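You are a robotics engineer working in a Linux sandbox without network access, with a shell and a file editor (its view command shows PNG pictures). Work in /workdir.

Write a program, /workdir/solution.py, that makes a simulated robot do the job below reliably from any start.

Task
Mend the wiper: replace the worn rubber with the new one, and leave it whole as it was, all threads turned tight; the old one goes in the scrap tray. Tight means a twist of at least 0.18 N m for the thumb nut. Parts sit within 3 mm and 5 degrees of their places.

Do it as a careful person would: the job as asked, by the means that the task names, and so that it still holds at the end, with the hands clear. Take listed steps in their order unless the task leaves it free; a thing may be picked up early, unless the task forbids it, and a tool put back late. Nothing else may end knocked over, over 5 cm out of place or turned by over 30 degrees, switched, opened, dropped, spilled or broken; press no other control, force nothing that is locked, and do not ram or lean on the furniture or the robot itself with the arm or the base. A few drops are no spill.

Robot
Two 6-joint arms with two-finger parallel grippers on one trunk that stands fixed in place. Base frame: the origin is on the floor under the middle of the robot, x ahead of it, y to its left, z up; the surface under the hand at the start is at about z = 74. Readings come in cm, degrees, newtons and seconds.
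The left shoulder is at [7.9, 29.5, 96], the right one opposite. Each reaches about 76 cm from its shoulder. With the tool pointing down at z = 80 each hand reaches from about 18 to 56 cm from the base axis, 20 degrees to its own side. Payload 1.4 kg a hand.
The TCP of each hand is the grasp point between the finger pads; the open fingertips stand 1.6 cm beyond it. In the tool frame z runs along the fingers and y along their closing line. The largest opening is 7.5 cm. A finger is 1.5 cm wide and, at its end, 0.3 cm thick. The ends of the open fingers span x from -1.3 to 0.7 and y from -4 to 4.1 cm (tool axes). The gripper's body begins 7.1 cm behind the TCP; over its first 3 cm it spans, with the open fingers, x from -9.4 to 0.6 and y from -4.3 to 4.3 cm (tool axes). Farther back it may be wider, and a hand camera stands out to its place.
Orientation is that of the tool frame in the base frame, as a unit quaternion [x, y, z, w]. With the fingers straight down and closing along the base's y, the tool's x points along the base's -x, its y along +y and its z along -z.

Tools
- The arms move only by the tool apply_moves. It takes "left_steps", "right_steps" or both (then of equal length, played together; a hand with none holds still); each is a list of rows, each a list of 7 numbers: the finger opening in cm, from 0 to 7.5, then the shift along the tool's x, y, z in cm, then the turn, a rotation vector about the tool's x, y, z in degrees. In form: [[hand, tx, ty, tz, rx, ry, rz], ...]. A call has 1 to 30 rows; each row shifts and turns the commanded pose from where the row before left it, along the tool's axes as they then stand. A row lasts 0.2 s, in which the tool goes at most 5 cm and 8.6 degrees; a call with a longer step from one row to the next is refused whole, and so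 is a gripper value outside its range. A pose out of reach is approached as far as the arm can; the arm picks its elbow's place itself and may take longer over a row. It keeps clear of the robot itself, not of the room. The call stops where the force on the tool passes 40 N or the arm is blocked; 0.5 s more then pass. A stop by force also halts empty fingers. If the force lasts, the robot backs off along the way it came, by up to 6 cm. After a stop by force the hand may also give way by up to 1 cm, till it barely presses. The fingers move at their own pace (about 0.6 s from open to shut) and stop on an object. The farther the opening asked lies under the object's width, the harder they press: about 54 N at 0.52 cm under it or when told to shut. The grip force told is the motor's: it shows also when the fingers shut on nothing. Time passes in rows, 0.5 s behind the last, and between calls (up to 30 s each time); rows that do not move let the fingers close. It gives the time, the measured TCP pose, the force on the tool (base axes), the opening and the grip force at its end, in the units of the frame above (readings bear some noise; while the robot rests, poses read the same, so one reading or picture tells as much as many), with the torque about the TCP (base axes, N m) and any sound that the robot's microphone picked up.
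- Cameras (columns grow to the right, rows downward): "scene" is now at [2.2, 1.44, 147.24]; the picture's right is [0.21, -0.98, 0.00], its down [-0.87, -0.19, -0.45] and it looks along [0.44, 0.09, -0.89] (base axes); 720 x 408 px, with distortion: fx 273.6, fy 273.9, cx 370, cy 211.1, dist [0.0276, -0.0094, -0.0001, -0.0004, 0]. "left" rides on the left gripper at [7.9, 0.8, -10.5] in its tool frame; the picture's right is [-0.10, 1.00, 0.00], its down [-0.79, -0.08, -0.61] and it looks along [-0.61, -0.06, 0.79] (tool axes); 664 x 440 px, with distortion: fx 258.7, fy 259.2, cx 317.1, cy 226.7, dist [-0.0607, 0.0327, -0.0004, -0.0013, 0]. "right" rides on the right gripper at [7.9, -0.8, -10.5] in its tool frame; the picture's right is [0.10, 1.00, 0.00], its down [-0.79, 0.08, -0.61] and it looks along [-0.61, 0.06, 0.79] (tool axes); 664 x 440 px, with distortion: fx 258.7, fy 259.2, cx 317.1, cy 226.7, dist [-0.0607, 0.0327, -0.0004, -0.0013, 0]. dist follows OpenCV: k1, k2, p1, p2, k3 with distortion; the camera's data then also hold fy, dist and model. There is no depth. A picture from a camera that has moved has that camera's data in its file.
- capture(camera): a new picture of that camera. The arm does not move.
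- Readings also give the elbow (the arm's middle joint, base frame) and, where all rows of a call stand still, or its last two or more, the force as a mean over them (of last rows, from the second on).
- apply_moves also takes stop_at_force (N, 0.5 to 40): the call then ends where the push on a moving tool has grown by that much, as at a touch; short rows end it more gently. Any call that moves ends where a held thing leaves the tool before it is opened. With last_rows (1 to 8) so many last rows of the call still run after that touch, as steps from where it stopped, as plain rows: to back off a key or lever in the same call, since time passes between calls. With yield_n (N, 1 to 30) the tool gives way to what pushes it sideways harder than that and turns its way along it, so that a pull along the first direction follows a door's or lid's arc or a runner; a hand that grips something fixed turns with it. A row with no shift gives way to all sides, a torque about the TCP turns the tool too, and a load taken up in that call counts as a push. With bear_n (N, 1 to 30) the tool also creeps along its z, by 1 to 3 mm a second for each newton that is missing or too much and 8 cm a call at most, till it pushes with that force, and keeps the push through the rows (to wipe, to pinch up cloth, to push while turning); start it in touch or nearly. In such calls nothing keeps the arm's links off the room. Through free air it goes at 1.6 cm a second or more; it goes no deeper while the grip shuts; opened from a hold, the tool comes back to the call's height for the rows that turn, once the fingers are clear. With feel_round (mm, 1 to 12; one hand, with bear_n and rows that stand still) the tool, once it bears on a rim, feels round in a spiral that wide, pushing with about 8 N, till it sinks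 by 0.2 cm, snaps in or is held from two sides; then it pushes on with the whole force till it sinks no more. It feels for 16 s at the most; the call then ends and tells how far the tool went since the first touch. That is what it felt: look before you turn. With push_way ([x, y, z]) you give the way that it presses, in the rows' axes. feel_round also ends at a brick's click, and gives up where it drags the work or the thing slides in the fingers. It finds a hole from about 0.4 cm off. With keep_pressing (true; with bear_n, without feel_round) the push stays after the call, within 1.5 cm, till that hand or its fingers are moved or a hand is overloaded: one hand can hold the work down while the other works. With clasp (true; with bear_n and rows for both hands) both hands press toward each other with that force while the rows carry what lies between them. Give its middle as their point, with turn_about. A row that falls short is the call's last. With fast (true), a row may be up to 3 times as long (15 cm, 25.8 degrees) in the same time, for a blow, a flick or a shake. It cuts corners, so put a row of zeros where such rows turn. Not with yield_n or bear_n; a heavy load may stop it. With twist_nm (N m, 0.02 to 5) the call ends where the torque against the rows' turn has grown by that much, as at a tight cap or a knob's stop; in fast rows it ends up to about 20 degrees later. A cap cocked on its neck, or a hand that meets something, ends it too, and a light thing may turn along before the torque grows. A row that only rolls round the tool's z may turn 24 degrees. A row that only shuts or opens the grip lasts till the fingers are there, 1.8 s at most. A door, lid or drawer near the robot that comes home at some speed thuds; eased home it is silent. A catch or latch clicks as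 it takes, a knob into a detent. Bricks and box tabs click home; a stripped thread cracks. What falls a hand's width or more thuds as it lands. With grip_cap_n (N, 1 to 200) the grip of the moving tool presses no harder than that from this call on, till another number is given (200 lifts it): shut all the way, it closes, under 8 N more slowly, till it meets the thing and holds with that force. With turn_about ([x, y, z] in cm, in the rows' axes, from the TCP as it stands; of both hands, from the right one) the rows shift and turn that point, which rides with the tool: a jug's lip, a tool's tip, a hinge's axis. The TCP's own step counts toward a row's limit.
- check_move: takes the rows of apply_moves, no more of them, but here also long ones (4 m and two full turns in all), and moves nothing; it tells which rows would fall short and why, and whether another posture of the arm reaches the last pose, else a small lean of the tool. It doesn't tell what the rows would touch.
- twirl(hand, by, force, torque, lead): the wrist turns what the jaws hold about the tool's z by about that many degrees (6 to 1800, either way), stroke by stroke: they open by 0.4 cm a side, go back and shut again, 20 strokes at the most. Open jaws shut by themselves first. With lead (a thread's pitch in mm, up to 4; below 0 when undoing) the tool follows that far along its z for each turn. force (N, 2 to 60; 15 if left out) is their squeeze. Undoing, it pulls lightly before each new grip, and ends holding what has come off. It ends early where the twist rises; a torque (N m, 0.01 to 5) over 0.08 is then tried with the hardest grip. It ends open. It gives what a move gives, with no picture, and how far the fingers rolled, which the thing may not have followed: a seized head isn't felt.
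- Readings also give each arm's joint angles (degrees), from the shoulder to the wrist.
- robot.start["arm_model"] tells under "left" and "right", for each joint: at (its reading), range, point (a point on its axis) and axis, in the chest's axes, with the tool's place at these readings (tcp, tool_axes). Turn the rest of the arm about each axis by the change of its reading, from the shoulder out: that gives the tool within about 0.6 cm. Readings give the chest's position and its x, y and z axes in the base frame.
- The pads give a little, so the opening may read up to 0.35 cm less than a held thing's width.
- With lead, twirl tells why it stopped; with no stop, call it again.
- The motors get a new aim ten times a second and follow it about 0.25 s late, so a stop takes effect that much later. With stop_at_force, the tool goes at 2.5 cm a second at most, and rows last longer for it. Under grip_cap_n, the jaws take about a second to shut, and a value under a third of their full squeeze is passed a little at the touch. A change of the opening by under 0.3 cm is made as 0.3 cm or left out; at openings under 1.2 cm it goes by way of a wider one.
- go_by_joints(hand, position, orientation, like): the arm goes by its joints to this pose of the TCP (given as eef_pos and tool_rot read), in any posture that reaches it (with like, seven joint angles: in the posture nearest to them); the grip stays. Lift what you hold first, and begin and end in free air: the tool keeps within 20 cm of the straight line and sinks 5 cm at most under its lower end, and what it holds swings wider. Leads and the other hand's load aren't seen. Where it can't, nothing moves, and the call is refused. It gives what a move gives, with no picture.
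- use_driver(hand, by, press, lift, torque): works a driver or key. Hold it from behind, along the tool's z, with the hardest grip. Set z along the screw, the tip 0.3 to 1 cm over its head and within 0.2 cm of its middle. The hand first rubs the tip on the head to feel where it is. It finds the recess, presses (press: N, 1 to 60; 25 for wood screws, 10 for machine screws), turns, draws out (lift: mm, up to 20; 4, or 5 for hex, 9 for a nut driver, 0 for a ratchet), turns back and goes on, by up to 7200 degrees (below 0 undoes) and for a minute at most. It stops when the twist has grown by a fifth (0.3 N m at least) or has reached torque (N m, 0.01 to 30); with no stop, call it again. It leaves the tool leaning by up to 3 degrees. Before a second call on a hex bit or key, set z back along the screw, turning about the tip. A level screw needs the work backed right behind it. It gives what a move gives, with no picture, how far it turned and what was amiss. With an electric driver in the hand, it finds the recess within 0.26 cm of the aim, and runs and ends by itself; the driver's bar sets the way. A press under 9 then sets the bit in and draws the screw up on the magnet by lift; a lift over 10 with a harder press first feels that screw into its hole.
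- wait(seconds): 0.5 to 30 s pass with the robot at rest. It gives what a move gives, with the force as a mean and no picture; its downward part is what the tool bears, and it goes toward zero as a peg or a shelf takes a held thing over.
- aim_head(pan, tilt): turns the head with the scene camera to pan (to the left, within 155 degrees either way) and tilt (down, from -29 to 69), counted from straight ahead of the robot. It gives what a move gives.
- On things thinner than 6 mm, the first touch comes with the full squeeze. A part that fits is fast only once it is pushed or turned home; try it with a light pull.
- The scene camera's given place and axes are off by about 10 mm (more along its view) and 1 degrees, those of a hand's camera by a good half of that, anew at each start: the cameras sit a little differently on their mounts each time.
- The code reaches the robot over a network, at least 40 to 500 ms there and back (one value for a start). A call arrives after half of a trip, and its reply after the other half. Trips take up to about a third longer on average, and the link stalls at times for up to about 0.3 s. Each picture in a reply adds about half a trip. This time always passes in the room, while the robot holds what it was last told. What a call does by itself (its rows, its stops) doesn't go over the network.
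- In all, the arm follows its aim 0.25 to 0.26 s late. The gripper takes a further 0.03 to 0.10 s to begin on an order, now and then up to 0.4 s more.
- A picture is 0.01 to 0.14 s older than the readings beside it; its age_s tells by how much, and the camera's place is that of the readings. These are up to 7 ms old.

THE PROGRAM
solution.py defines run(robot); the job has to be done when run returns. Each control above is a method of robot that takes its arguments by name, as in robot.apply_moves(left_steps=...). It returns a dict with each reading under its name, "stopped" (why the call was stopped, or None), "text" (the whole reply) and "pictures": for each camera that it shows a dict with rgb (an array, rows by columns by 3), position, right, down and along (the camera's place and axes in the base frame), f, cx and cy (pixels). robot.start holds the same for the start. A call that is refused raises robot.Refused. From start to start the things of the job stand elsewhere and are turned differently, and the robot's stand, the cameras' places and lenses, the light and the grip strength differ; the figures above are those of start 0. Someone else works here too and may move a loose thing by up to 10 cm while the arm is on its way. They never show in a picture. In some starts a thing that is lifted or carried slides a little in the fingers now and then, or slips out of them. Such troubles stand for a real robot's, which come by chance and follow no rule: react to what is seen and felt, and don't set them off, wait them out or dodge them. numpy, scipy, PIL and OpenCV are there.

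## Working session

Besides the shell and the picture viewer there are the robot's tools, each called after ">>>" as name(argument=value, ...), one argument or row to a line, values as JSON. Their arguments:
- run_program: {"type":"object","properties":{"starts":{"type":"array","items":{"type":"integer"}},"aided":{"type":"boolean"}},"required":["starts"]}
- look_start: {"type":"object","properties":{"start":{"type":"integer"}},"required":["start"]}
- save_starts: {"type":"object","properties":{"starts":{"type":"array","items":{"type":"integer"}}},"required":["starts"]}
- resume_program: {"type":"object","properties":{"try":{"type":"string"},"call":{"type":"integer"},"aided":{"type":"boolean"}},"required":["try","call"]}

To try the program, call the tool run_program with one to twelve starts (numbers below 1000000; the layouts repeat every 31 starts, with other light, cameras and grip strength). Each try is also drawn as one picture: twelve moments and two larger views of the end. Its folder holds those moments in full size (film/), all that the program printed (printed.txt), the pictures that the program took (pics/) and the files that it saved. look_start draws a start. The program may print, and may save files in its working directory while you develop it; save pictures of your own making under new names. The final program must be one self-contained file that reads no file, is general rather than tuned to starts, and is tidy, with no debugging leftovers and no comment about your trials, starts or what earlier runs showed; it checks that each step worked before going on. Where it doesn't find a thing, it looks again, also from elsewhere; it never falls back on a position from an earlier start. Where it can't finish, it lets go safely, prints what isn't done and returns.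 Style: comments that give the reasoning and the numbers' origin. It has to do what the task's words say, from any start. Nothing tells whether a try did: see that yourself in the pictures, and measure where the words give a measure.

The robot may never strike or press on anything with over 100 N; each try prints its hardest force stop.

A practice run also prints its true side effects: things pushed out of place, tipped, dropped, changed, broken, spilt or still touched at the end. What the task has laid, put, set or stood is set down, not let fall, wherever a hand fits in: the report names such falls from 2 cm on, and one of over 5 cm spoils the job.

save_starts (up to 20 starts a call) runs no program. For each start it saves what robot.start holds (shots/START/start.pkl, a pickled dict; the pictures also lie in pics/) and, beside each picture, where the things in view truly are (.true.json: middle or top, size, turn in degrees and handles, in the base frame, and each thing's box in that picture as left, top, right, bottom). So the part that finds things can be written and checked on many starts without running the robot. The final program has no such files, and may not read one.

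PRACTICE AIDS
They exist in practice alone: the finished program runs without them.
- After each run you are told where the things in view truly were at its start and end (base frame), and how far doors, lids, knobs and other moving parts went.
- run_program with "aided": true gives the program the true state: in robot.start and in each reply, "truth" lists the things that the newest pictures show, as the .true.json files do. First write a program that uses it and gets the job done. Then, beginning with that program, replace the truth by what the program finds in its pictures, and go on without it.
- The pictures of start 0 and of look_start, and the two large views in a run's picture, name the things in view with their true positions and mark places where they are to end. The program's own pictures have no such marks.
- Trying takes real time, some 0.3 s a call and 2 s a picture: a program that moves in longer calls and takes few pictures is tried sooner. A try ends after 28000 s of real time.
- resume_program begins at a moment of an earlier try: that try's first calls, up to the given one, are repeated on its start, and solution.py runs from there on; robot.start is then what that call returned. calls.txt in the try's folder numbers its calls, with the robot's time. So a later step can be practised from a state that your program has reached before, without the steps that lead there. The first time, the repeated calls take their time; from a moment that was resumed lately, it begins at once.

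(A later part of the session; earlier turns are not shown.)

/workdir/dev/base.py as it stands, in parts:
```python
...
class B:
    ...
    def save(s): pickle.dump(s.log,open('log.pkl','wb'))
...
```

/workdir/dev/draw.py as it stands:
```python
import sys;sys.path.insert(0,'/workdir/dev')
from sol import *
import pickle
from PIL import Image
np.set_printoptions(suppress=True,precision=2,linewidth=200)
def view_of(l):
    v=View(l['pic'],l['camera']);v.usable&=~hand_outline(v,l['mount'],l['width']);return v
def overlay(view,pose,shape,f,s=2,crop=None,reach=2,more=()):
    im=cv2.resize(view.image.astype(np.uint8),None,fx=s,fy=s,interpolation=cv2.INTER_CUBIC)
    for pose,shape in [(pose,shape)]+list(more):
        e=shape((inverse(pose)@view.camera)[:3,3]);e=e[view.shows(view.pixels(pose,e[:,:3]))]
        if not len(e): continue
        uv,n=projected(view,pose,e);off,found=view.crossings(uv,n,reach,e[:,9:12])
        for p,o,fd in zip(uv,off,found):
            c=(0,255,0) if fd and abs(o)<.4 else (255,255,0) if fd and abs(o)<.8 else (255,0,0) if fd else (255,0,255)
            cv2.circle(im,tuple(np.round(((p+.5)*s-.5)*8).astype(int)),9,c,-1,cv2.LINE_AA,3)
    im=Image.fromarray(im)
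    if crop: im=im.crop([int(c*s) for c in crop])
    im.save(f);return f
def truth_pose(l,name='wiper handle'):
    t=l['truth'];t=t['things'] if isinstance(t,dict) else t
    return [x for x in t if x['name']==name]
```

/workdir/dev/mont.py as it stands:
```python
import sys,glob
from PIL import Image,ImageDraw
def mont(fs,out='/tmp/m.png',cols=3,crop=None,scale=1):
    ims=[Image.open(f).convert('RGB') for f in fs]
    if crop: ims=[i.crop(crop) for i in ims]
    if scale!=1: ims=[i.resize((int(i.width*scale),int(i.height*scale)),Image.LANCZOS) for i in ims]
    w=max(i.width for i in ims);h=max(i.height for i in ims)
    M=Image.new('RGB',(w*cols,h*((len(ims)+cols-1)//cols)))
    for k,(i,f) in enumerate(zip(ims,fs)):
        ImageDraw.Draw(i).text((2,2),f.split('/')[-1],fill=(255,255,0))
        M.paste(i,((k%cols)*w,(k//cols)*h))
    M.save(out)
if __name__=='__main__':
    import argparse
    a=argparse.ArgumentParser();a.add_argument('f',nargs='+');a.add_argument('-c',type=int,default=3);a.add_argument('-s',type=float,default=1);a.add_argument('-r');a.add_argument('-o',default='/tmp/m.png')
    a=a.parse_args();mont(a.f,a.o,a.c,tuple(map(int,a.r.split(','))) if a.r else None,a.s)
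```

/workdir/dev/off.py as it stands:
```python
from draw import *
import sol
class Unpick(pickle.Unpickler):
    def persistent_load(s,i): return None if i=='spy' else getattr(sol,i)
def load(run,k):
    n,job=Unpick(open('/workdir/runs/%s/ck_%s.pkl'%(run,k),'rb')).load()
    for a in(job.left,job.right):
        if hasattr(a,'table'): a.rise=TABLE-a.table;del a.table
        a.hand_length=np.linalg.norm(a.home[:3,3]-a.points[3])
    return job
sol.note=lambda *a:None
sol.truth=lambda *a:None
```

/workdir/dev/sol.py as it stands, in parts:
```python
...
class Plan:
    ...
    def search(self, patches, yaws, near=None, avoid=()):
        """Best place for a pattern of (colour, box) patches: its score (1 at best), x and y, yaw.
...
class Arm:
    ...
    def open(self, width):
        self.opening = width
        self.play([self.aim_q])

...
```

>>> run_program(
  starts=[0,1,2,3,4,5,6,7,8,9,11,12],
  aided=true,
)

```text
start 0: the program ran to its end; ended at 1202 s after 705 calls; force stops 0; side effects: none; picture: runs/052_start0/film.png
truly, at the start (base frame, cm): wiper handle middle [46.7, 8.8, 75.8], turned -35.0 degrees; new rubber middle [50.8, -11.7, 75.0], turned -27.0 degrees; clamp bar middle [45.0, 6.4, 76.0], turned -35.0 degrees; thumb nut middle [40.1, 9.9, 77.2], turned -35.0 degrees; thumb nut middle [49.9, 2.9, 77.2], turned -35.0 degrees; worn rubber middle [44.4, 5.6, 75.0], turned -35.0 degrees; scrap top [54.4, 27.3, 74.4], turned -87.0 degrees; scrap tray middle [54.4, 27.3, 75.1], turned -87.0 degrees; spare rubber board middle [54.5, -17.5, 74.3], turned -90.0 degrees
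truly, at the end (base frame, cm): wiper handle middle [46.5, 8.4, 75.8], turned -36.0 degrees; new rubber middle [44.2, 5.3, 75.0], turned -36.0 degrees; clamp bar middle [44.7, 6.0, 76.0], turned -36.0 degrees; thumb nut middle [39.9, 9.5, 77.2], turned -159.0 degrees; thumb nut middle [49.6, 2.5, 77.2], turned -168.0 degrees; worn rubber middle [54.5, 27.4, 74.8], turned 3.0 degrees; scrap top [54.4, 27.3, 74.4], turned -87.0 degrees; scrap tray middle [54.4, 27.3, 75.1], turned -87.0 degrees; spare rubber board middle [54.5, -17.5, 74.3], turned -90.0 degrees

start 1: the program ran to its end; ended at 1297 s after 764 calls; force stops 0; side effects: none; picture: runs/052_start1/film.png
truly, at the start (base frame, cm): wiper handle middle [48.3, 5.8, 75.8], turned -80.0 degrees; new rubber middle [50.3, -21.5, 75.0], turned -43.0 degrees; clamp bar middle [45.3, 5.3, 76.0], turned -80.0 degrees; thumb nut middle [44.3, 11.2, 77.2], turned -80.0 degrees; thumb nut middle [46.3, -0.7, 77.2], turned -80.0 degrees; worn rubber middle [44.4, 5.1, 75.0], turned -80.0 degrees; scrap top [53.6, 27.9, 74.4], turned -95.0 degrees; scrap tray middle [53.6, 27.9, 75.1], turned -95.0 degrees; spare rubber board middle [54.5, -25.0, 74.3], turned -89.0 degrees
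truly, at the end (base frame, cm): wiper handle middle [47.9, 5.2, 75.8], turned -81.0 degrees; new rubber middle [44.1, 4.6, 75.0], turned -81.0 degrees; clamp bar middle [44.9, 4.6, 76.0], turned -81.0 degrees; thumb nut middle [44.0, 10.6, 77.2], turned 157.0 degrees; thumb nut middle [45.9, -1.3, 77.2], turned 161.0 degrees; worn rubber middle [53.9, 27.8, 74.8], turned -5.0 degrees; scrap top [53.6, 27.9, 74.4], turned -95.0 degrees; scrap tray middle [53.6, 27.9, 75.1], turned -95.0 degrees; spare rubber board middle [54.5, -25.0, 74.3], turned -89.0 degrees

start 2: the program ran to its end; ended at 500 s after 364 calls; force stops 0; side effects: none; picture: runs/052_start2/film.png
truly, at the start (base frame, cm): wiper handle middle [47.6, -0.8, 75.8], turned -126.0 degrees; new rubber middle [50.8, -28.1, 75.0], turned -131.0 degrees; clamp bar middle [45.1, 1.0, 76.0], turned -126.0 degrees; thumb nut middle [48.7, 5.9, 77.2], turned -126.0 degrees; thumb nut middle [41.6, -3.9, 77.2], turned -126.0 degrees; worn rubber middle [44.4, 1.5, 75.0], turned -126.0 degrees; scrap top [53.3, 23.3, 74.4], turned -78.0 degrees; spare rubber board middle [53.0, -24.0, 74.3], turned -92.0 degrees; scrap tray middle [53.3, 23.3, 75.1], turned -78.0 degrees
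truly, at the end (base frame, cm): wiper handle middle [35.9, -1.2, 75.8], turned -91.0 degrees; new rubber middle [50.8, -28.1, 75.0], turned -131.0 degrees; clamp bar middle [32.9, -1.1, 76.0], turned -91.0 degrees; thumb nut middle [33.0, 4.9, 77.2], turned -91.0 degrees; thumb nut middle [28.3, -17.0, 74.7], turned 101.0 degrees; worn rubber middle [32.0, -1.1, 75.0], turned -91.0 degrees; scrap top [53.3, 23.3, 74.4], turned -78.0 degrees; spare rubber board middle [53.0, -24.0, 74.3], turned -92.0 degrees; scrap tray middle [53.3, 23.3, 75.1], turned -78.0 degrees
GAVE UP 4 the left hand has missed its nut

start 3: the program ran to its end; ended at 1212 s after 695 calls; force stops 0; side effects: none; picture: runs/052_start3/film.png
truly, at the start (base frame, cm): wiper handle middle [41.7, -9.3, 75.8], turned -52.0 degrees; new rubber middle [50.1, -38.6, 75.0], turned 51.0 degrees; clamp bar middle [39.3, -11.1, 76.0], turned -52.0 degrees; thumb nut middle [35.6, -6.4, 77.2], turned -52.0 degrees; thumb nut middle [43.0, -15.8, 77.2], turned -52.0 degrees; worn rubber middle [38.6, -11.7, 75.0], turned -52.0 degrees; scrap top [51.4, 15.1, 74.4], turned -90.0 degrees; spare rubber board middle [52.3, -33.4, 74.3], turned -90.0 degrees; scrap tray middle [51.4, 15.1, 75.1], turned -90.0 degrees
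truly, at the end (base frame, cm): wiper handle middle [41.6, -8.6, 75.8], turned -54.0 degrees; new rubber middle [38.4, -10.9, 75.0], turned -53.0 degrees; clamp bar middle [39.1, -10.5, 76.0], turned -54.0 degrees; thumb nut middle [35.6, -5.6, 77.2], turned 146.0 degrees; thumb nut middle [42.7, -15.2, 77.2], turned 168.0 degrees; worn rubber middle [51.4, 15.0, 74.8], turned 0.0 degrees; scrap top [51.4, 15.1, 74.4], turned -90.0 degrees; spare rubber board middle [52.3, -33.4, 74.3], turned -90.0 degrees; scrap tray middle [51.4, 15.1, 75.1], turned -90.0 degrees

start 4: the program ran to its end; ended at 1286 s after 691 calls; force stops 0; side effects: none; picture: runs/052_start4/film.png
truly, at the start (base frame, cm): wiper handle middle [42.8, -4.0, 75.8], turned -123.0 degrees; new rubber middle [50.3, -29.3, 75.0], turned -85.0 degrees; clamp bar middle [40.2, -2.4, 76.0], turned -123.0 degrees; thumb nut middle [43.5, 2.7, 77.2], turned -123.0 degrees; thumb nut middle [37.0, -7.5, 77.2], turned -123.0 degrees; worn rubber middle [39.4, -1.9, 75.0], turned -123.0 degrees; scrap top [51.8, 19.4, 74.4], turned -87.0 degrees; scrap tray middle [51.8, 19.4, 75.1], turned -87.0 degrees; spare rubber board middle [54.5, -32.5, 74.3], turned -90.0 degrees
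truly, at the end (base frame, cm): wiper handle middle [42.7, -3.4, 75.8], turned -122.0 degrees; new rubber middle [39.5, -1.2, 75.0], turned -122.0 degrees; clamp bar middle [40.1, -1.9, 76.0], turned -122.0 degrees; thumb nut middle [43.3, 3.3, 77.2], turned 100.0 degrees; thumb nut middle [37.0, -6.9, 77.2], turned 100.0 degrees; worn rubber middle [51.9, 19.5, 74.8], turned 3.0 degrees; scrap top [51.8, 19.4, 74.4], turned -87.0 degrees; spare rubber board middle [54.5, -32.5, 74.3], turned -90.0 degrees; scrap tray middle [51.8, 19.4, 75.1], turned -87.0 degrees

start 5: the program ran to its end; ended at 544 s after 322 calls; force stops 0; side effects: none; picture: runs/052_start5/film.png
truly, at the start (base frame, cm): wiper handle middle [37.7, -0.5, 75.8], turned -57.0 degrees; new rubber middle [51.2, -34.7, 75.0], turned 122.0 degrees; clamp bar middle [35.2, -2.1, 76.0], turned -57.0 degrees; thumb nut middle [31.9, 2.9, 77.2], turned -57.0 degrees; thumb nut middle [38.5, -7.1, 77.2], turned -57.0 degrees; worn rubber middle [34.4, -2.6, 75.0], turned -57.0 degrees; scrap top [54.2, 21.6, 74.4], turned -103.0 degrees; spare rubber board middle [50.4, -30.8, 74.3], turned -88.0 degrees; scrap tray middle [54.2, 21.6, 75.1], turned -103.0 degrees
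truly, at the end (base frame, cm): wiper handle middle [27.2, 10.4, 75.8], turned 111.0 degrees; new rubber middle [51.2, -34.7, 75.0], turned 122.0 degrees; clamp bar middle [30.0, 11.5, 76.0], turned 111.0 degrees; thumb nut middle [30.5, 16.6, 76.7], turned 106.0 degrees; thumb nut middle [29.8, -17.1, 74.7], turned 99.0 degrees; worn rubber middle [30.9, 11.8, 75.0], turned 111.0 degrees; scrap top [54.5, 23.3, 74.4], turned -109.0 degrees; spare rubber board middle [50.4, -30.8, 74.3], turned -88.0 degrees; scrap tray middle [54.5, 23.3, 75.1], turned -109.0 degrees
GAVE UP 5 the left arm cannot reach that far

start 6: the program ran to its end; ended at 522 s after 327 calls; force stops 0; side effects: sq scrap was pushed out of place; picture: runs/052_start6/film.png
truly, at the start (base frame, cm): wiper handle middle [43.3, -11.6, 75.8], turned -111.0 degrees; new rubber middle [47.4, -31.6, 75.0], turned -6.0 degrees; clamp bar middle [40.5, -10.5, 76.0], turned -111.0 degrees; thumb nut middle [42.7, -5.0, 77.2], turned -111.0 degrees; thumb nut middle [38.3, -16.1, 77.2], turned -111.0 degrees; worn rubber middle [39.6, -10.2, 75.0], turned -111.0 degrees; scrap top [58.7, 14.1, 74.4], turned -84.0 degrees; spare rubber board middle [57.8, -34.9, 74.3], turned -92.0 degrees; scrap tray middle [58.7, 14.1, 75.1], turned -84.0 degrees
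truly, at the end (base frame, cm): wiper handle middle [25.8, 11.3, 75.8], turned 105.0 degrees; new rubber middle [47.4, -31.6, 75.0], turned -6.0 degrees; clamp bar middle [28.7, 12.1, 76.0], turned 105.0 degrees; thumb nut middle [27.7, 16.6, 77.4], turned 80.0 degrees; thumb nut middle [30.5, -17.5, 74.7], turned -175.0 degrees; worn rubber middle [29.6, 12.3, 75.0], turned 105.0 degrees; scrap top [59.3, 19.3, 74.4], turned -106.0 degrees; spare rubber board middle [57.8, -34.9, 74.3], turned -92.0 degrees; scrap tray middle [59.3, 19.3, 75.1], turned -106.0 degrees
GAVE UP 5 the left arm cannot reach that far

start 7: the program ran to its end; ended at 1259 s after 726 calls; force stops 0; side effects: none; picture: runs/052_start7/film.png
truly, at the start (base frame, cm): wiper handle middle [41.1, 0.9, 75.8], turned -116.0 degrees; new rubber middle [48.2, -29.7, 75.0], turned 23.0 degrees; clamp bar middle [38.4, 2.2, 76.0], turned -116.0 degrees; thumb nut middle [41.0, 7.6, 77.2], turned -116.0 degrees; thumb nut middle [35.8, -3.2, 77.2], turned -116.0 degrees; worn rubber middle [37.5, 2.6, 75.0], turned -116.0 degrees; scrap tray middle [51.3, 21.2, 75.1], turned -88.0 degrees; spare rubber board middle [53.3, -29.8, 74.3], turned -111.0 degrees
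truly, at the end (base frame, cm): wiper handle middle [40.4, 0.6, 75.8], turned -116.0 degrees; new rubber middle [37.0, 2.4, 75.0], turned -116.0 degrees; clamp bar middle [37.7, 1.9, 76.0], turned -116.0 degrees; thumb nut middle [40.3, 7.4, 77.2], turned 107.0 degrees; thumb nut middle [35.0, -3.4, 77.2], turned 124.0 degrees; worn rubber middle [51.6, 21.1, 74.8], turned 2.0 degrees; scrap top [51.3, 21.2, 74.4], turned -88.0 degrees; spare rubber board middle [53.3, -29.9, 74.3], turned -111.0 degrees; scrap tray middle [51.3, 21.2, 75.1], turned -88.0 degrees

start 8: the program ran to its end; ended at 1317 s after 823 calls; force stops 0; side effects: none; picture: runs/052_start8/film.png
truly, at the start (base frame, cm): wiper handle middle [42.0, 5.6, 75.8], turned -72.0 degrees; new rubber middle [55.9, -20.7, 75.0], turned -113.0 degrees; clamp bar middle [39.1, 4.7, 76.0], turned -72.0 degrees; thumb nut middle [37.3, 10.4, 77.2], turned -72.0 degrees; thumb nut middle [40.9, -1.0, 77.2], turned -72.0 degrees; worn rubber middle [38.2, 4.4, 75.0], turned -72.0 degrees; scrap top [53.1, 31.1, 74.4], turned -84.0 degrees; spare rubber board middle [52.0, -22.1, 74.3], turned -85.0 degrees; scrap tray middle [53.1, 31.1, 75.1], turned -84.0 degrees
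truly, at the end (base frame, cm): wiper handle middle [42.0, 4.6, 75.8], turned -75.0 degrees; new rubber middle [38.2, 3.7, 75.0], turned -75.0 degrees; clamp bar middle [39.2, 3.8, 76.0], turned -75.0 degrees; thumb nut middle [37.6, 9.7, 77.2], turned 149.0 degrees; thumb nut middle [40.7, -1.9, 77.2], turned 133.0 degrees; worn rubber middle [53.4, 31.3, 74.8], turned 6.0 degrees; scrap top [53.1, 31.1, 74.4], turned -84.0 degrees; scrap tray middle [53.1, 31.1, 75.1], turned -84.0 degrees; spare rubber board middle [51.9, -22.1, 74.3], turned -85.0 degrees

start 9: the program ran to its end; ended at 1134 s after 651 calls; force stops 0; side effects: none; picture: runs/052_start9/film.png
truly, at the start (base frame, cm): wiper handle middle [41.0, -15.2, 75.8], turned -121.0 degrees; new rubber middle [51.0, -32.0, 75.0], turned 178.0 degrees; clamp bar middle [38.4, -13.6, 76.0], turned -121.0 degrees; thumb nut middle [41.5, -8.5, 77.2], turned -121.0 degrees; thumb nut middle [35.3, -18.7, 77.2], turned -121.0 degrees; worn rubber middle [37.6, -13.1, 75.0], turned -121.0 degrees; scrap top [53.5, 13.0, 74.4], turned -81.0 degrees; scrap tray middle [53.5, 13.0, 75.1], turned -81.0 degrees; spare rubber board middle [53.1, -38.0, 74.3], turned -91.0 degrees
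truly, at the end (base frame, cm): wiper handle middle [41.4, -14.7, 75.8], turned -120.0 degrees; new rubber middle [38.0, -12.7, 75.0], turned -120.0 degrees; clamp bar middle [38.7, -13.3, 76.0], turned -120.0 degrees; thumb nut middle [41.7, -8.0, 77.2], turned 96.0 degrees; thumb nut middle [35.8, -18.4, 77.2], turned 90.0 degrees; worn rubber middle [53.2, 12.7, 74.8], turned 9.0 degrees; scrap top [53.5, 13.0, 74.4], turned -81.0 degrees; spare rubber board middle [53.1, -37.9, 74.3], turned -91.0 degrees; scrap tray middle [53.5, 13.0, 75.1], turned -81.0 degrees

start 11: the program ran to its end; ended at 1455 s after 715 calls; force stops 0; side effects: none; picture: runs/052_start11/film.png
truly, at the start (base frame, cm): wiper handle middle [48.4, 2.5, 75.8], turned -65.0 degrees; new rubber middle [61.4, -28.2, 75.0], turned -32.0 degrees; clamp bar middle [45.7, 1.2, 76.0], turned -65.0 degrees; thumb nut middle [43.1, 6.7, 77.2], turned -65.0 degrees; thumb nut middle [48.2, -4.2, 77.2], turned -65.0 degrees; worn rubber middle [44.8, 0.8, 75.0], turned -65.0 degrees; scrap top [56.1, 27.5, 74.4], turned -81.0 degrees; scrap tray middle [56.1, 27.5, 75.1], turned -81.0 degrees; spare rubber board middle [58.2, -27.7, 74.3], turned -72.0 degrees
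truly, at the end (base frame, cm): wiper handle middle [47.3, 2.6, 75.8], turned -68.0 degrees; new rubber middle [43.7, 1.2, 75.0], turned -68.0 degrees; clamp bar middle [44.5, 1.4, 76.0], turned -68.0 degrees; thumb nut middle [42.2, 7.0, 77.2], turned 153.0 degrees; thumb nut middle [46.8, -4.1, 77.2], turned 133.0 degrees; worn rubber middle [56.4, 27.7, 74.8], turned 9.0 degrees; scrap top [56.1, 27.5, 74.4], turned -81.0 degrees; scrap tray middle [56.1, 27.5, 75.1], turned -81.0 degrees; spare rubber board middle [58.2, -27.7, 74.3], turned -72.0 degrees

start 12: the program ran to its end; ended at 1164 s after 697 calls; force stops 0; side effects: none; picture: runs/052_start12/film.png
truly, at the start (base frame, cm): wiper handle middle [49.2, -4.1, 75.8], turned -70.0 degrees; new rubber middle [55.7, -26.3, 75.0], turned -177.0 degrees; clamp bar middle [46.4, -5.1, 76.0], turned -70.0 degrees; thumb nut middle [44.4, 0.5, 77.2], turned -70.0 degrees; thumb nut middle [48.4, -10.8, 77.2], turned -70.0 degrees; worn rubber middle [45.5, -5.4, 75.0], turned -70.0 degrees; scrap top [56.2, 23.5, 74.4], turned -115.0 degrees; spare rubber board middle [57.7, -26.7, 74.3], turned -92.0 degrees; scrap tray middle [56.2, 23.5, 75.1], turned -115.0 degrees
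truly, at the end (base frame, cm): wiper handle middle [48.5, -4.2, 75.8], turned -72.0 degrees; new rubber middle [44.8, -5.3, 75.0], turned -72.0 degrees; clamp bar middle [45.6, -5.2, 76.0], turned -72.0 degrees; thumb nut middle [43.8, 0.6, 77.2], turned 148.0 degrees; thumb nut middle [47.6, -10.8, 77.2], turned 135.0 degrees; worn rubber middle [56.2, 23.5, 74.8], turned -25.0 degrees; scrap top [56.2, 23.5, 74.4], turned -115.0 degrees; scrap tray middle [56.2, 23.5, 75.1], turned -115.0 degrees; spare rubber board middle [57.7, -26.7, 74.3], turned -92.0 degrees
```

```bash
cd /workdir; for s in 0 1 3 4 7 8 9 11 12; do echo "--- $s"; grep -E "TROUBLE|DROPPED|GAVE|   >" runs/052_start$s/notes.txt | cut -c1-170; done; echo; sed -n '/== 4/,$p' runs/052_start5/notes.txt | cut -c1-170 | tail -32
```

```text
--- 0
--- 1
--- 3
--- 4
--- 7
--- 8
   > 347 apply_moves stopped in row 3 (right hand): the held thing left the tool; the commanded pose is now the measured one
347|586 TROUBLE Stuck('the right hand is stopped or has lost the new rubber') play:808 < ease:837 < follow:863 < travel:1034 < carry:1248 < look_past:1627 < seek_studs:16
347|586 DROPPED new rubber 0.0 [29.12 -1.19 78.01]
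--- 9
--- 11
--- 12
26|39 TROUBLE Stuck('the wiper is no longer where it was') take:1190 < slide_wiper:1424 < bring_wiper:1452

229|372 sight wiper [-0.04 -0.01 -0.01  0.32 -0.07 -0.  ] 0.89 112
237|389 sight wiper [-0.02 -0.   -0.01  0.29 -0.07  0.25] 0.87 110
244|403 sight wiper [ 0.01  0.02 -0.01  0.3  -0.06  0.17] 0.85 107
250|417 sight wiper [-0.02  0.07 -0.01  0.29 -0.07  0.12] 0.87 109
256|431 sight wiper [-0.15  0.1  -0.02  0.32 -0.07  0.17] 0.88 112
262|445 sight wiper [-0.03  0.07 -0.01  0.31 -0.06  0.22] 0.87 110
268|458 sight wiper [-0.01  0.07 -0.02  0.31 -0.07  0.07] 0.83 106
277|476 sight wiper [-0.06 -0.06 -0.02  0.33 -0.07  0.06] 0.90 114
284|490 sight wiper [ 0.    0.03 -0.02  0.31 -0.09  0.13] 0.89 115
289|501 load thumb nut [ 0.3  -0.53 -0.03  0.43 -0.96  0.  ] 1.00 22
289|501 sight wiper [  -2.6    11.33   -0.25    0.33   -1.6  -159.69] 0.97 86
293|508 load thumb nut [  0.09  -0.05   0.16  -4.92 -10.93   0.21] 0.86 18
294|511 put thumb nut [ 0.62 -0.46  2.06 -0.75 -1.04 -0.29]
299|517 sight thumb nut [ 2.28 -0.17  0.05  0.02  0.   -0.  ] 0.50 16
301|519 sight thumb nut [2.42 0.32 0.02 0.   0.   0.  ] 0.47 15
303|522 sight thumb nut [ 2.39  0.52  0.03  0.01 -0.02 -0.  ] 0.62 20
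   T; wiper [27.2, 10.4, 75.8] y111 t0; thumb [30.5, 16.6, 76.7] y106 t90; thumb [29.8, -17.1, 74.7] y99 t0
303|522 == 5 take off the clamp bar
305|526 sight wiper [  -2.72   11.07    0.08   -0.26    0.2  -159.56] 0.71 40
305|526 TROUBLE Stuck('the left arm cannot reach that far') play:795 < ease:837 < move:845 < travel:1031 < take:1184 < take_off_strip:1576 < take_off_bar:1584
308|530 sight wiper [ 0.02  0.37 -0.11  0.14  0.3   0.22] 0.95 109
308|530 TROUBLE Stuck('the left arm cannot reach that far') play:795 < ease:837 < move:845 < travel:1031 < take:1184 < take_off_strip:1576 < take_off_bar:1584
311|532 sight wiper [ 0.05 -0.12 -0.12  0.    0.25 -0.07] 0.89 108
311|532 TROUBLE Stuck('the left arm cannot reach that far') play:795 < ease:837 < move:845 < travel:1031 < take:1184 < take_off_strip:1576 < take_off_bar:1584
314|535 sight wiper [-0.    0.04 -0.13 -0.02  0.24 -0.03] 0.89 109
314|535 TROUBLE Stuck('the left arm cannot reach that far') play:795 < ease:837 < move:845 < travel:1031 < take:1184 < take_off_strip:1576 < take_off_bar:1584
317|537 sight wiper [ 0.01 -0.04 -0.11 -0.04  0.28  0.1 ] 0.90 110
317|537 TROUBLE Stuck('the left arm cannot reach that far') play:795 < ease:837 < move:845 < travel:1031 < take:1184 < take_off_strip:1576 < take_off_bar:1584
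320|540 sight wiper [-0.01  0.03 -0.14 -0.05  0.26  0.01] 0.89 109
320|540 TROUBLE Stuck('the left arm cannot reach that far') play:795 < ease:837 < move:845 < travel:1031 < take:1184 < take_off_strip:1576 < take_off_bar:1584
320|540 GAVE UP
322|544 == end 5
```

```bash
cd /workdir && sed -n '/== 4/,$p' runs/052_start6/notes.txt | cut -c1-170 | sed -n '30,48p'; echo; sed -n '/== 4/,$p' runs/052_start2/notes.txt | cut -c1-170 | head -40
```

```text
   T; wiper [25.8, 11.3, 75.8] y105 t0; thumb [27.7, 16.6, 77.4] y80 t23; thumb [30.5, -17.5, 74.7] y-175 t0
308|501 == 5 take off the clamp bar
310|504 sight wiper [  -2.63   11.51    0.27   -0.16   -0.22 -167.12] 0.84 46
310|504 TROUBLE Stuck('the left arm cannot reach that far') play:795 < ease:837 < move:845 < travel:1031 < take:1184 < take_off_strip:1576 < take_off_bar:1584
313|509 sight wiper [ 0.32  0.05 -0.   -0.34 -0.1  -0.  ] 0.87 106
313|509 TROUBLE Stuck('the left arm cannot reach that far') play:795 < ease:837 < move:845 < travel:1031 < take:1184 < take_off_strip:1576 < take_off_bar:1584
316|512 sight wiper [-0.02  0.03 -0.06 -0.31 -0.13  0.07] 0.92 110
316|512 TROUBLE Stuck('the left arm cannot reach that far') play:795 < ease:837 < move:845 < travel:1031 < take:1184 < take_off_strip:1576 < take_off_bar:1584
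319|514 sight wiper [ 0.01 -0.02 -0.02 -0.28 -0.1   0.07] 0.84 102
319|514 TROUBLE Stuck('the left arm cannot reach that far') play:795 < ease:837 < move:845 < travel:1031 < take:1184 < take_off_strip:1576 < take_off_bar:1584
322|516 sight wiper [ 0.02 -0.01 -0.04 -0.39 -0.17 -0.16] 0.87 106
322|516 TROUBLE Stuck('the left arm cannot reach that far') play:795 < ease:837 < move:845 < travel:1031 < take:1184 < take_off_strip:1576 < take_off_bar:1584
325|518 sight wiper [ 0.03  0.01 -0.05 -0.39 -0.2   0.03] 0.86 105
325|518 TROUBLE Stuck('the left arm cannot reach that far') play:795 < ease:837 < move:845 < travel:1031 < take:1184 < take_off_strip:1576 < take_off_bar:1584
325|518 GAVE UP
327|522 == end 5

145|254 == 4 take off the left nut
148|260 sight wiper [-0.31  1.18  0.26 -0.04  1.03 -3.29] 0.95 105
151|263 sight wiper [-0.37 -0.21  0.41 -0.31 -0.17  0.69] 0.91 81
154|266 sight wiper [ 0.06  0.41  0.05  0.13  1.85 -0.32] 0.96 112
157|270 sight wiper [-0.1   0.16 -0.06 -0.35  0.34 -0.12] 0.95 123
160|273 sight wiper [-0.42  0.04 -0.11  0.57  0.2   0.18] 0.91 129
163|276 sight wiper [-0.19 -0.34  0.17  0.33 -0.03 -0.24] 0.95 84
166|279 sight wiper [-0.16 -0.24 -0.01  0.27 -0.82 -0.03] 0.93 129
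169|283 sight wiper [ 0.47  0.35  0.07 -0.42 -0.16 -0.06] 0.88 106
172|285 sight wiper [ 0.2   0.13  0.05 -0.13 -0.22 -0.09] 0.94 110
172|285 cal [ 0.    2.79 -0.9  -1.62  3.48 -0.26  0.02  1.36 -0.99  2.73] [0.15 0.2  0.11 0.34 0.45 0.12]
175|288 sight wiper [ 0.48  0.05  0.25 -0.14  0.06 -0.01] 0.96 130
177|291 sight wiper [-0.18  0.21  0.19 -0.03  0.03  0.5 ] 0.93 114
179|293 TROUBLE Stuck('the left hand has missed its nut') grip_nut:1496 < remove_nut:1514 < take_off_nut:1571 < <lambda>:1360
184|299 sight wiper [-0.04 -0.15 -0.51 -0.22 -0.31 -0.08] 0.94 110
187|302 sight wiper [-0.2  -0.07  0.25  0.15 -0.48 -0.42] 0.93 121
190|306 sight wiper [ 0.06  0.4   0.06  0.34  1.16 -0.18] 0.96 107
193|309 sight wiper [ 0.03  0.2   0.01 -1.07 -0.16  0.08] 0.92 73
196|312 sight wiper [-0.32  0.15 -0.19  0.79 -0.34  0.13] 0.97 138
199|315 sight wiper [ 0.1  -0.33  0.19  0.45 -0.3  -0.24] 0.96 72
202|319 sight wiper [-0.21 -0.25 -0.01  0.34 -1.08 -0.05] 0.94 133
205|322 sight wiper [ 0.44  0.49  0.21  0.17 -0.76 -0.32] 0.83 76
208|325 sight wiper [ 0.07  0.04 -0.05 -0.62 -0.19 -0.13] 0.90 81
208|325 cal [-0.    2.61 -0.84 -1.59  3.49 -0.35  0.01 -0.24 -0.05 -0.49] [0.15 0.22 0.13 0.56 0.37 0.16]
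211|328 sight wiper [ 0.41  0.02  0.28 -0.11  0.07  0.12] 0.81 110
213|331 sight wiper [-0.15  0.17  0.25 -0.08  0.04  0.36] 0.93 114
215|333 TROUBLE Stuck('the left hand has missed its nut') grip_nut:1496 < remove_nut:1514 < take_off_nut:1571 < <lambda>:1360
220|340 sight wiper [-0.03 -0.19 -0.52 -0.46 -0.45 -0.23] 0.92 109
223|342 sight wiper [-0.21 -0.01  0.3   0.33 -0.34 -0.17] 0.93 122
226|346 sight wiper [ 0.06  0.38  0.06  0.38  1.16 -0.31] 0.96 110
229|349 sight wiper [ 0.06  0.2   0.04 -1.1  -0.01  0.05] 0.90 74
232|352 sight wiper [-0.28  0.1  -0.17  0.74 -0.55  0.09] 0.96 137
235|355 sight wiper [ 0.1  -0.34  0.19  0.43 -0.34 -0.25] 0.97 72
238|358 sight wiper [-0.2  -0.25 -0.04  0.25 -1.05 -0.13] 0.94 133
241|362 sight wiper [ 0.41  0.44  0.19  0.11 -0.64 -0.23] 0.93 84
244|364 sight wiper [ 0.12  0.02 -0.06 -0.76 -0.32 -0.01] 0.89 80
244|364 cal [-0.    2.46 -0.69 -1.71  3.61 -0.15 -0.02 -0.19  0.02 -0.01] [0.13 0.21 0.13 0.59 0.34 0.14]
247|368 sight wiper [ 0.42  0.01  0.28 -0.1   0.06  0.09] 0.82 111
249|370 sight wiper [-0.14  0.19  0.26 -0.07  0.03  0.37] 0.91 115
251|372 TROUBLE Stuck('the left hand has missed its nut') grip_nut:1496 < remove_nut:1514 < take_off_nut:1571 < <lambda>:1360
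```

```bash
cd /workdir && sed -n '/== 4/,$p' runs/052_start6/notes.txt | cut -c1-170 | sed -n '11,30p'; sed -n '283,291p' runs/052_start5/calls.txt | cut -c1-400; cat > dev/pics.py <<'E'
# pics.py run n1,n2 scale cols [crop]
from off import *
from mont import mont
run=sys.argv[1];L=pickle.load(open('/workdir/runs/%s/log.pkl'%run,'rb'));fs=[]
for n in map(int,sys.argv[2].split(',')):
    l=[l for l in L if l['n']==n][0];im=Image.fromarray(l['pic']['rgb'])
    if len(sys.argv)>5: im=im.crop(eval(sys.argv[5]))
    s=float(sys.argv[3]);f='/tmp/p%d.png'%n;im.resize((int(im.width*s),int(im.height*s)),Image.BICUBIC).save(f);fs.append(f)
    t=l['truth'];t=t['things'] if isinstance(t,dict) else t
    print(n,*['%s %s y%.0f t%s;'%(x['name'][:5],x['centre'],x['yaw'],x['tilt']) for x in t or [] if x['name'].startswith(('wiper','thumb','clamp','new','worn'))])
mont(fs,cols=int(sys.argv[4]))
E
cd dev; python3 pics.py 052_start5 268,277,284,289 1 2
```

```text
180|280 cal [-0.    0.53 -0.13 -0.94 -0.71 -3.46  0.31  0.23 -0.33 -3.37] [0.07 0.05 0.1  0.39 0.3  0.08]
183|284 sight wiper [ 0.31  0.24 -0.    0.17  0.    0.39] 0.85 115
185|286 sight wiper [-0.08 -0.04 -0.05  0.22  0.01 -0.18] 0.89 115
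198|307 sight wiper [-0.19 -0.06  0.01  0.14  0.03  0.03] 0.91 116
208|325 sight wiper [-0.01  0.13 -0.01  0.15  0.02  0.4 ] 0.93 120
214|338 sight wiper [-0.05  0.07 -0.02  0.18  0.02  0.31] 0.88 110
224|356 sight wiper [-0.1   0.03 -0.    0.11  0.01  0.21] 0.90 113
234|374 sight wiper [ 0.02  0.09 -0.    0.17  0.01  0.47] 0.91 115
245|394 sight wiper [-0.07 -0.    0.    0.14  0.03  0.08] 0.89 113
256|413 sight wiper [-0.1   0.05 -0.01  0.16  0.03  0.39] 0.91 115
266|432 sight wiper [-0.05  0.05 -0.03  0.2   0.02  0.12] 0.89 114
277|451 sight wiper [-0.16 -0.   -0.01  0.16  0.02  0.17] 0.91 117
285|467 sight wiper [ 0.01  0.11 -0.02  0.24  0.01  0.51] 0.90 115
296|484 load thumb nut [ 0.32 -0.58 -0.02  0.19  0.27 -0.  ] 0.91 21
296|484 sight wiper [  -2.46   11.43    0.04   -1.      0.02 -167.52] 0.82 54
300|491 load thumb nut [ 0.17 -0.1   0.24 -5.2  -8.61 -0.04] 0.96 22
301|494 put thumb nut [ 0.18 -0.47  2.15 -0.55 -0.37 -0.56]
306|499 sight thumb nut [ 1.02 -0.49  0.17  0.03 -0.01 -0.  ] 0.47 15
308|501 sight thumb nut [ 1.16  0.19  0.12  0.    0.02 -0.  ] 0.56 18
   T; wiper [25.8, 11.3, 75.8] y105 t0; thumb [27.7, 16.6, 77.4] y80 t23; thumb [30.5, -17.5, 74.7] y-175 t0
283 490.5 s apply_moves
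284 490.6 s capture
285 492.1 s apply_moves
286 493.7 s apply_moves
287 499.0 s apply_moves
288 500.8 s apply_moves
289 500.9 s capture
290 503.5 s apply_moves
291 506.1 s apply_moves
268 wiper [35.7, 0.2, 75.8] y-90 t0; new r [51.2, -34.7, 75.0] y122 t0; clamp [32.8, 0.1, 76.0] y-90 t0; thumb [32.8, 6.2, 77.7] y-93 t0; thumb [29.8, -17.1, 74.7] y99 t0; worn  [31.8, 0.2, 75.0] y-90 t0;
277 wiper [35.7, 0.2, 75.8] y-90 t0; new r [51.2, -34.7, 75.0] y122 t0; clamp [32.7, 0.1, 76.0] y-90 t0; thumb [32.7, 6.2, 77.8] y132 t0; thumb [29.8, -17.1, 74.7] y99 t0; worn  [31.8, 0.1, 75.0] y-90 t0;
284 wiper [35.7, 0.2, 75.8] y-90 t0; new r [51.2, -34.7, 75.0] y122 t0; clamp [32.7, 0.2, 76.0] y-90 t0; thumb [32.7, 6.2, 77.8] y-26 t0; thumb [29.8, -17.1, 74.7] y99 t0; worn  [31.8, 0.2, 75.0] y-90 t0;
289 wiper [27.2, 10.4, 75.8] y111 t0; new r [51.2, -34.7, 75.0] y122 t0; clamp [30.0, 11.5, 76.0] y111 t0; thumb [32.1, 5.9, 79.2] y174 t0; thumb [29.8, -17.1, 74.7] y99 t0; worn  [30.9, 11.8, 75.0] y111 t0;
```

View /tmp/m.png

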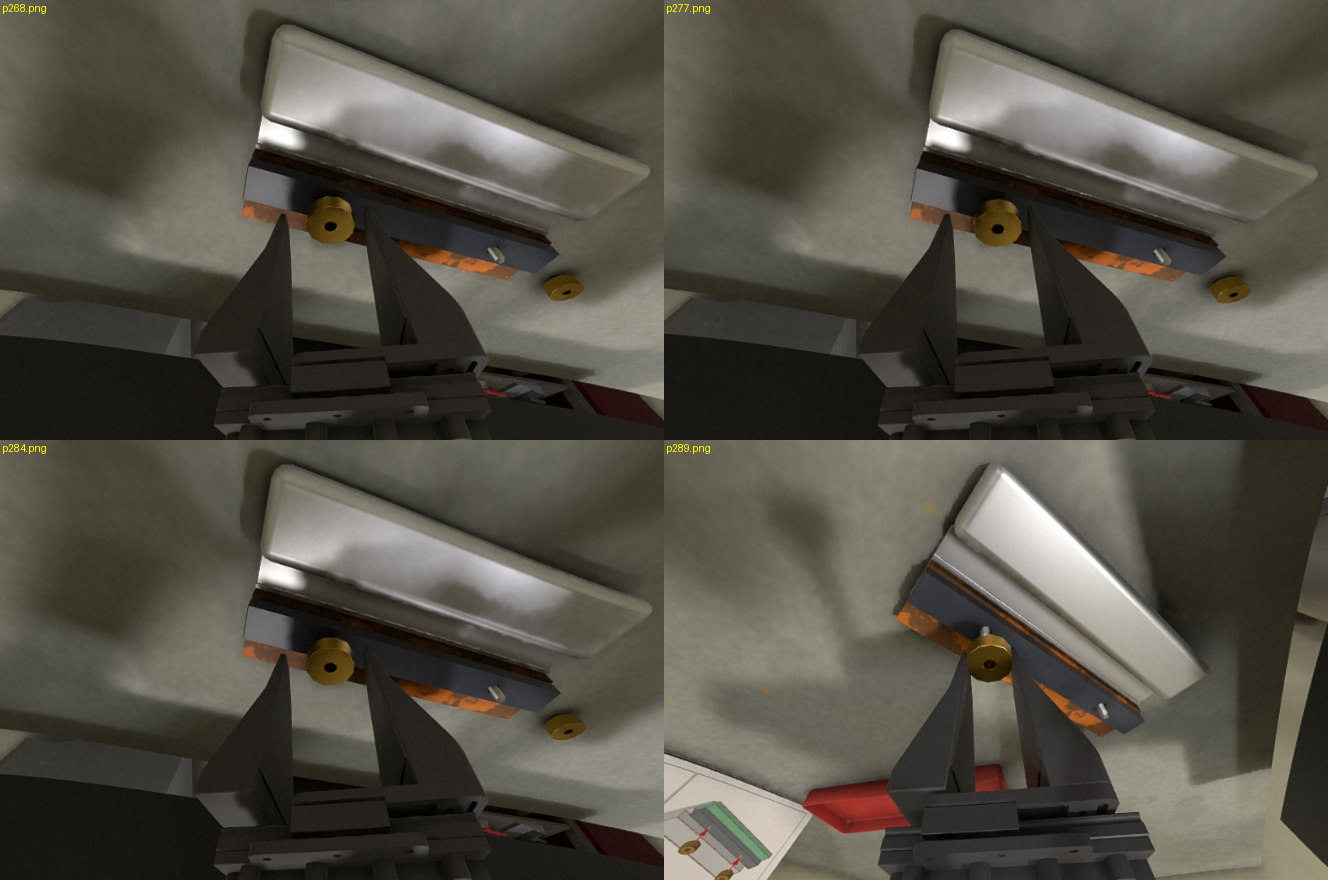

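```bash
cd /workdir && cat > /tmp/v.py <<'E'
import pickle,glob,numpy as np
for run in sorted(glob.glob('/workdir/runs/05[12]_*')):
    L=pickle.load(open(run+'/log.pkl','rb'))
    for st,sg in((3,-1),(4,1)):
        seq=[]
        for l in L:
            if l['stage']!=st: continue
            t=l['truth'];t=t['things'] if isinstance(t,dict) else t
            h=[x for x in t if x['name']=='wiper handle'];n=[x for x in t if x['name']=='thumb nut' and x['centre'][2]>76.9]
            if not h or not n: continue
            n=max(n,key=lambda x:sg*x['centre'][1])
            if sg*(n['centre'][1]-h[0]['centre'][1])<0 and abs(h[0]['yaw']+90)<30: continue
            seq.append((n['yaw']-h[0]['yaw'],n['centre'][2],n['tilt'],h[0]['yaw']))
        out=[];tot=0
        for a,b in zip(seq,seq[1:]):
            d=(b[0]-a[0]+30)%360-30
            if abs(d)>3 or b[1]>78.2: tot+=d;out.append('%.0f'%d+('' if tot<1900 else '(%.1f t%d)'%(b[1],b[2])))
            if b[1]>78.2: break
        print(run[-11:],st,' '.join(out),'tot',tot)
E
python3 /tmp/v.py
```

```text
051_start12 3 214 224 227 224 225 226 225 225 225(77.8 t0) 225(77.8 t0) 227(79.3 t1) tot 2467.0
051_start12 4 223 224 226 226 225 226 223 226 224(77.8 t0) 226(77.8 t0) 226(79.3 t0) tot 2475.0
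051_start18 3 223 226 226 225 225 224 227 224 227(77.8 t0) 226(77.8 t0) 226(79.2 t2) tot 2479.0
051_start18 4 227 227 225 225 224 226 225 224 225(77.8 t0) 227(77.8 t0) 224(79.4 t1) tot 2479.0
051_start21 3 224 225 225 225 225 225 225 225 225(77.8 t0) 225(77.8 t0) 230(79.2 t2) tot 2479.0
051_start21 4 227 225 225 225 225 226 225 224 225(77.8 t0) 225(77.8 t0) 227(79.3 t0) tot 2479.0
/051_start3 3 221 224 226 224 227 225 225 224 226(77.8 t0) 225(77.8 t0) 225(79.4 t1) tot 2472.0
/051_start3 4 218 223 227 224 225 225 226 224 225(77.8 t0) 226(77.8 t0) 226(79.4 t1) tot 2469.0
/052_start0 3 222 224 224 225 226 224 226 224 225(77.8 t0) 227(77.8 t0) 223(79.3 t2) tot 2470.0
/052_start0 4 221 225 224 226 224 226 224 225 225(77.8 t0) 219(77.8 t0) 233(79.3 t1) tot 2472.0
/052_start1 3 222 226 223 227 224 227 223 226 226(77.8 t0) 221(77.8 t0) 229(79.2 t1) tot 2474.0
/052_start1 4 225 225 225 224 227 224 226 225 224(77.8 t0) 225(77.8 t0) 225(79.2 t1) tot 2475.0
052_start11 3 215 225 226 225 225 226 226 226 226(77.8 t0) 225(77.8 t0) 228(79.2 t3) tot 2473.0
052_start11 4 226 225 224 226 225 225 225 225 225(77.8 t0) 226(77.8 t0) 226(79.2 t1) tot 2478.0
052_start12 3 214 225 224 227 224 226 225 225 224(77.8 t0) 226(77.8 t0) 227(79.4 t2) tot 2467.0
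052_start12 4 222 224 227 224 225 226 224 225 226(77.8 t0) 226(77.8 t0) 226(79.3 t0) tot 2475.0
/052_start2 3 221 223 225 225 225 226 225 225 225(77.8 t0) 225(77.8 t0) 229(79.3 t2) tot 2474.0
/052_start2 4  tot 0
/052_start3 3 214 223 226 226 224 225 225 227 225(77.8 t0) 225(77.8 t0) 224(79.3 t1) tot 2464.0
/052_start3 4 217 222 225 226 224 226 225 225 224(77.8 t0) 221(77.8 t0) 223(79.2 t1) tot 2458.0
/052_start4 3 220 225 225 225 225 225 225 225 225(77.8 t0) 226(77.8 t0) 226(79.2 t1) tot 2472.0
/052_start4 4 228 225 226 225 224 224 226 226 225(77.8 t0) 225(77.8 t0) 227(79.2 t0) tot 2481.0
/052_start5 3 223 225 224 225 225 227 225 225 225(77.8 t0) 225(77.8 t0) 225(79.2 t1) tot 2474.0
/052_start5 4 223 225 226 224 225 224 225 225 225(77.8 t0) 202(77.8 t0) -1(79.2 t0) tot 2223.0
/052_start6 3 223 225 225 224 226 225 225 225 225(77.8 t0) 226(77.8 t0) 223(79.3 t1) tot 2472.0
/052_start6 4 222 225 224 225 224 226 225 224 224(77.8 t0) 207(77.8 t0) 2(79.4 t0) tot 2228.0
/052_start7 3 226 225 226 225 225 223 227 225 224(77.8 t0) 225(77.8 t0) 228(79.2 t1) tot 2479.0
/052_start7 4 223 226 226 225 224 226 225 225 224(77.8 t0) 226(77.8 t0) 225(79.2 t0) tot 2475.0
/052_start8 3 214 226 224 225 226 225 226 225 226(77.8 t0) 225(77.8 t0) 226(78.9 t1) tot 2468.0
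/052_start8 4 225 225 225 226 225 226 225 225 224(77.8 t0) 227(77.8 t0) 227(79.1 t1) tot 2480.0
/052_start9 3 220 225 225 226 224 225 226 225 225(77.8 t0) 226(77.8 t0) 225(79.3 t2) tot 2472.0
/052_start9 4 225 225 225 225 225 225 225 225 225(77.8 t0) 225(77.8 t0) 224(79.3 t2) tot 2474.0
```

```bash
cd /workdir && cat > dev/jumps.py <<'E'
# things that changed place between two looks while the hands were far from them
import pickle,glob,numpy as np,sys
for run in sys.argv[1:]:
    try: L=pickle.load(open(run+'/log.pkl','rb'))
    except Exception: continue
    last={};hand=None
    for l in L:
        t=l['truth'];t=t['things'] if isinstance(t,dict) else t
        for x in t or []:
            if 'centre' not in x or x['name']=='thumb nut': continue
            c=np.array(x['centre'])
            if x['name'] in last:
                p,y,n,st=last[x['name']]
                own={'wiper handle':(2,13),'clamp bar':(2,5,8,13),'worn rubber':(2,6),'new rubber':(7,13)}.get(x['name'],())
                if np.linalg.norm(c-p)>1.5 and st not in own and l['stage'] not in own: print(run,n,l['n'],l['stage'],x['name'],p,y,'->',c,x['yaw'])
            last[x['name']]=(c,x['yaw'],l['n'],l['stage'])
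E
python3 dev/jumps.py runs/05[12]_*; sed -n '/== 2/,/== 3/p' runs/052_start12/notes.txt | cut -c1-170; grep -h "load " runs/052_*/notes.txt | awk '{$1="";print}' | python3 -c "
import sys,re,numpy as np
for l in sys.stdin:
    v=np.array(re.search(r'\[(.*)\]',l).group(1).split(),float)
    if np.abs(v[:3]).max()>.35 or ('nut' not in l and np.abs(v[3:]).max()>3.5) or float(l.split()[-2])<.7: print(l.strip())
"
```

```text
runs/052_start0 25 34 2 new rubber [ 50.8 -11.7  75. ] -27.0 -> [ 50.4 -14.1  75. ] -5.0
runs/052_start5 284 289 4 wiper handle [35.7  0.2 75.8] -90.0 -> [27.2 10.4 75.8] 111.0
runs/052_start5 284 289 4 clamp bar [32.7  0.2 76. ] -90.0 -> [30.  11.5 76. ] 111.0
runs/052_start5 284 289 4 worn rubber [31.8  0.2 75. ] -90.0 -> [30.9 11.8 75. ] 111.0
runs/052_start5 284 289 4 scrap tray [54.2 21.6 75.1] -103.0 -> [54.5 23.3 75.1] -109.0
runs/052_start6 285 296 4 wiper handle [34.   0.6 75.8] -88.0 -> [25.8 11.3 75.8] 105.0
runs/052_start6 285 296 4 clamp bar [31.   0.5 76. ] -88.0 -> [28.7 12.1 76. ] 105.0
runs/052_start6 285 296 4 worn rubber [30.   0.4 75. ] -88.0 -> [29.6 12.3 75. ] 105.0
runs/052_start6 285 296 4 scrap tray [58.7 14.1 75.1] -84.0 -> [59.3 19.3 75.1] -106.0
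19|24 == 2 bring the wiper near
21|26 sight wiper [-0.02  0.02  0.06 -0.12 -0.13 -0.01] 0.88 138
21|26 slid [-15.87   4.68  -0.06   0.14   0.11 -19.9 ]
   T; wiper [49.2, -4.1, 75.8] y-70 t0; new r [55.7, -26.3, 75.0] y-177 t0; spare [57.7, -26.7, 74.3] y-92 t0; scrap [56.2, 23.5, 75.1] y-115 t0
21|26 slide left [ -0.8    5.65   2.79   0.   150.     0.  ]
24|34 sight wiper [-0.23 -0.83  0.18 -0.   -1.5  -3.52] 0.72 77
26|39 sight wiper [0.1  0.55 0.29 0.04 1.34 0.27] 0.54 42
26|39 TROUBLE Stuck('the wiper is no longer where it was') take:1190 < slide_wiper:1424 < bring_wiper:1452
31|51 sight wiper [ 0.19  0.75 -0.31  0.    1.49  3.68] 0.89 139
31|51 slid [-15.82   4.76   0.08   0.14   0.11 -20.06]
   T; wiper [49.2, -4.1, 75.8] y-70 t0; new r [55.7, -26.3, 75.0] y-177 t0; spare [57.7, -26.7, 74.3] y-92 t0; scrap [56.2, 23.5, 75.1] y-115 t0
31|51 slide left [ -4.55   5.65   2.81   0.   160.     0.  ]
34|59 sight wiper [-0.49 -0.95  0.04  0.16 -0.92 -3.76] 0.76 74
36|62 sight wiper [-0.02 -0.06  0.14 -0.5  -0.8   0.16] 0.95 90
41|70 took wiper 4.2 [-0.11  0.08 -0.22 -0.04  0.49 -0.01]
48|85 sight wiper [ 0.68  0.8   0.13 -0.37  0.14  3.69] 0.91 117
48|85 slid [-1.37  0.7  -0.11  0.36 -0.15 -4.74]
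   T; wiper [35.0, -0.6, 75.8] y-86 t0; new r [55.7, -26.3, 75.0] y-177 t0; scrap [56.2, 23.5, 75.1] y-115 t0; spare [57.7, -26.7, 74.3] y-92 t0
48|85 == 3 take off the right nut
load worn rubber [-0.03 0.01 0.04 0.02 0.13 -0.01] 0.69 40
load thumb nut [ 0.04 0. -0.07 0.04 0.74 -0. ] 0.64 14
load thumb nut [ 0. 0.01 -0. -0.01 0.19 0. ] 0.64 14
load worn rubber [ 0.08 -0.04 0.12 -0.1 -1.89 -0.47] 0.46 35
load worn rubber [ 0.03 -0.01 0.14 0.02 -1.68 -0.13] 0.55 40
load worn rubber [-0.01 0.01 0.04 0.01 -0.23 0.08] 0.62 48
load worn rubber [-0.01 0.01 0.01 0.23 0.16 -0.11] 0.67 42
load worn rubber [ 0. 0. -0.01 0.18 -0.14 0.09] 0.68 43
load thumb nut [ 0.03 0.01 -0.04 0.06 0.12 -0. ] 0.68 15
load thumb nut [ 0.3 -0.53 -0.03 0.43 -0.96 0. ] 1.00 22
load thumb nut [ 0.32 -0.58 -0.02 0.19 0.27 -0. ] 0.91 21
load worn rubber [-0.02 -0.02 0.02 0.04 0.03 -0.14] 0.66 41
load thumb nut [ 0.02 -0. -0.05 0.06 0.7 -0. ] 0.68 15
load thumb nut [ 0. 0.01 -0.01 0.01 0.17 -0. ] 0.64 14
load worn rubber [-0.02 0.01 0.02 0.08 -0.03 -0.04] 0.62 38
load worn rubber [-0. 0. 0.02 0.17 0.08 0.12] 0.69 42
load new rubber [ 0.02 0.02 -0.59 0.67 0.37 0.05] 0.90 71
load worn rubber [ 0.04 -0. 0. 0.04 -0.33 -0.01] 0.65 49
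```

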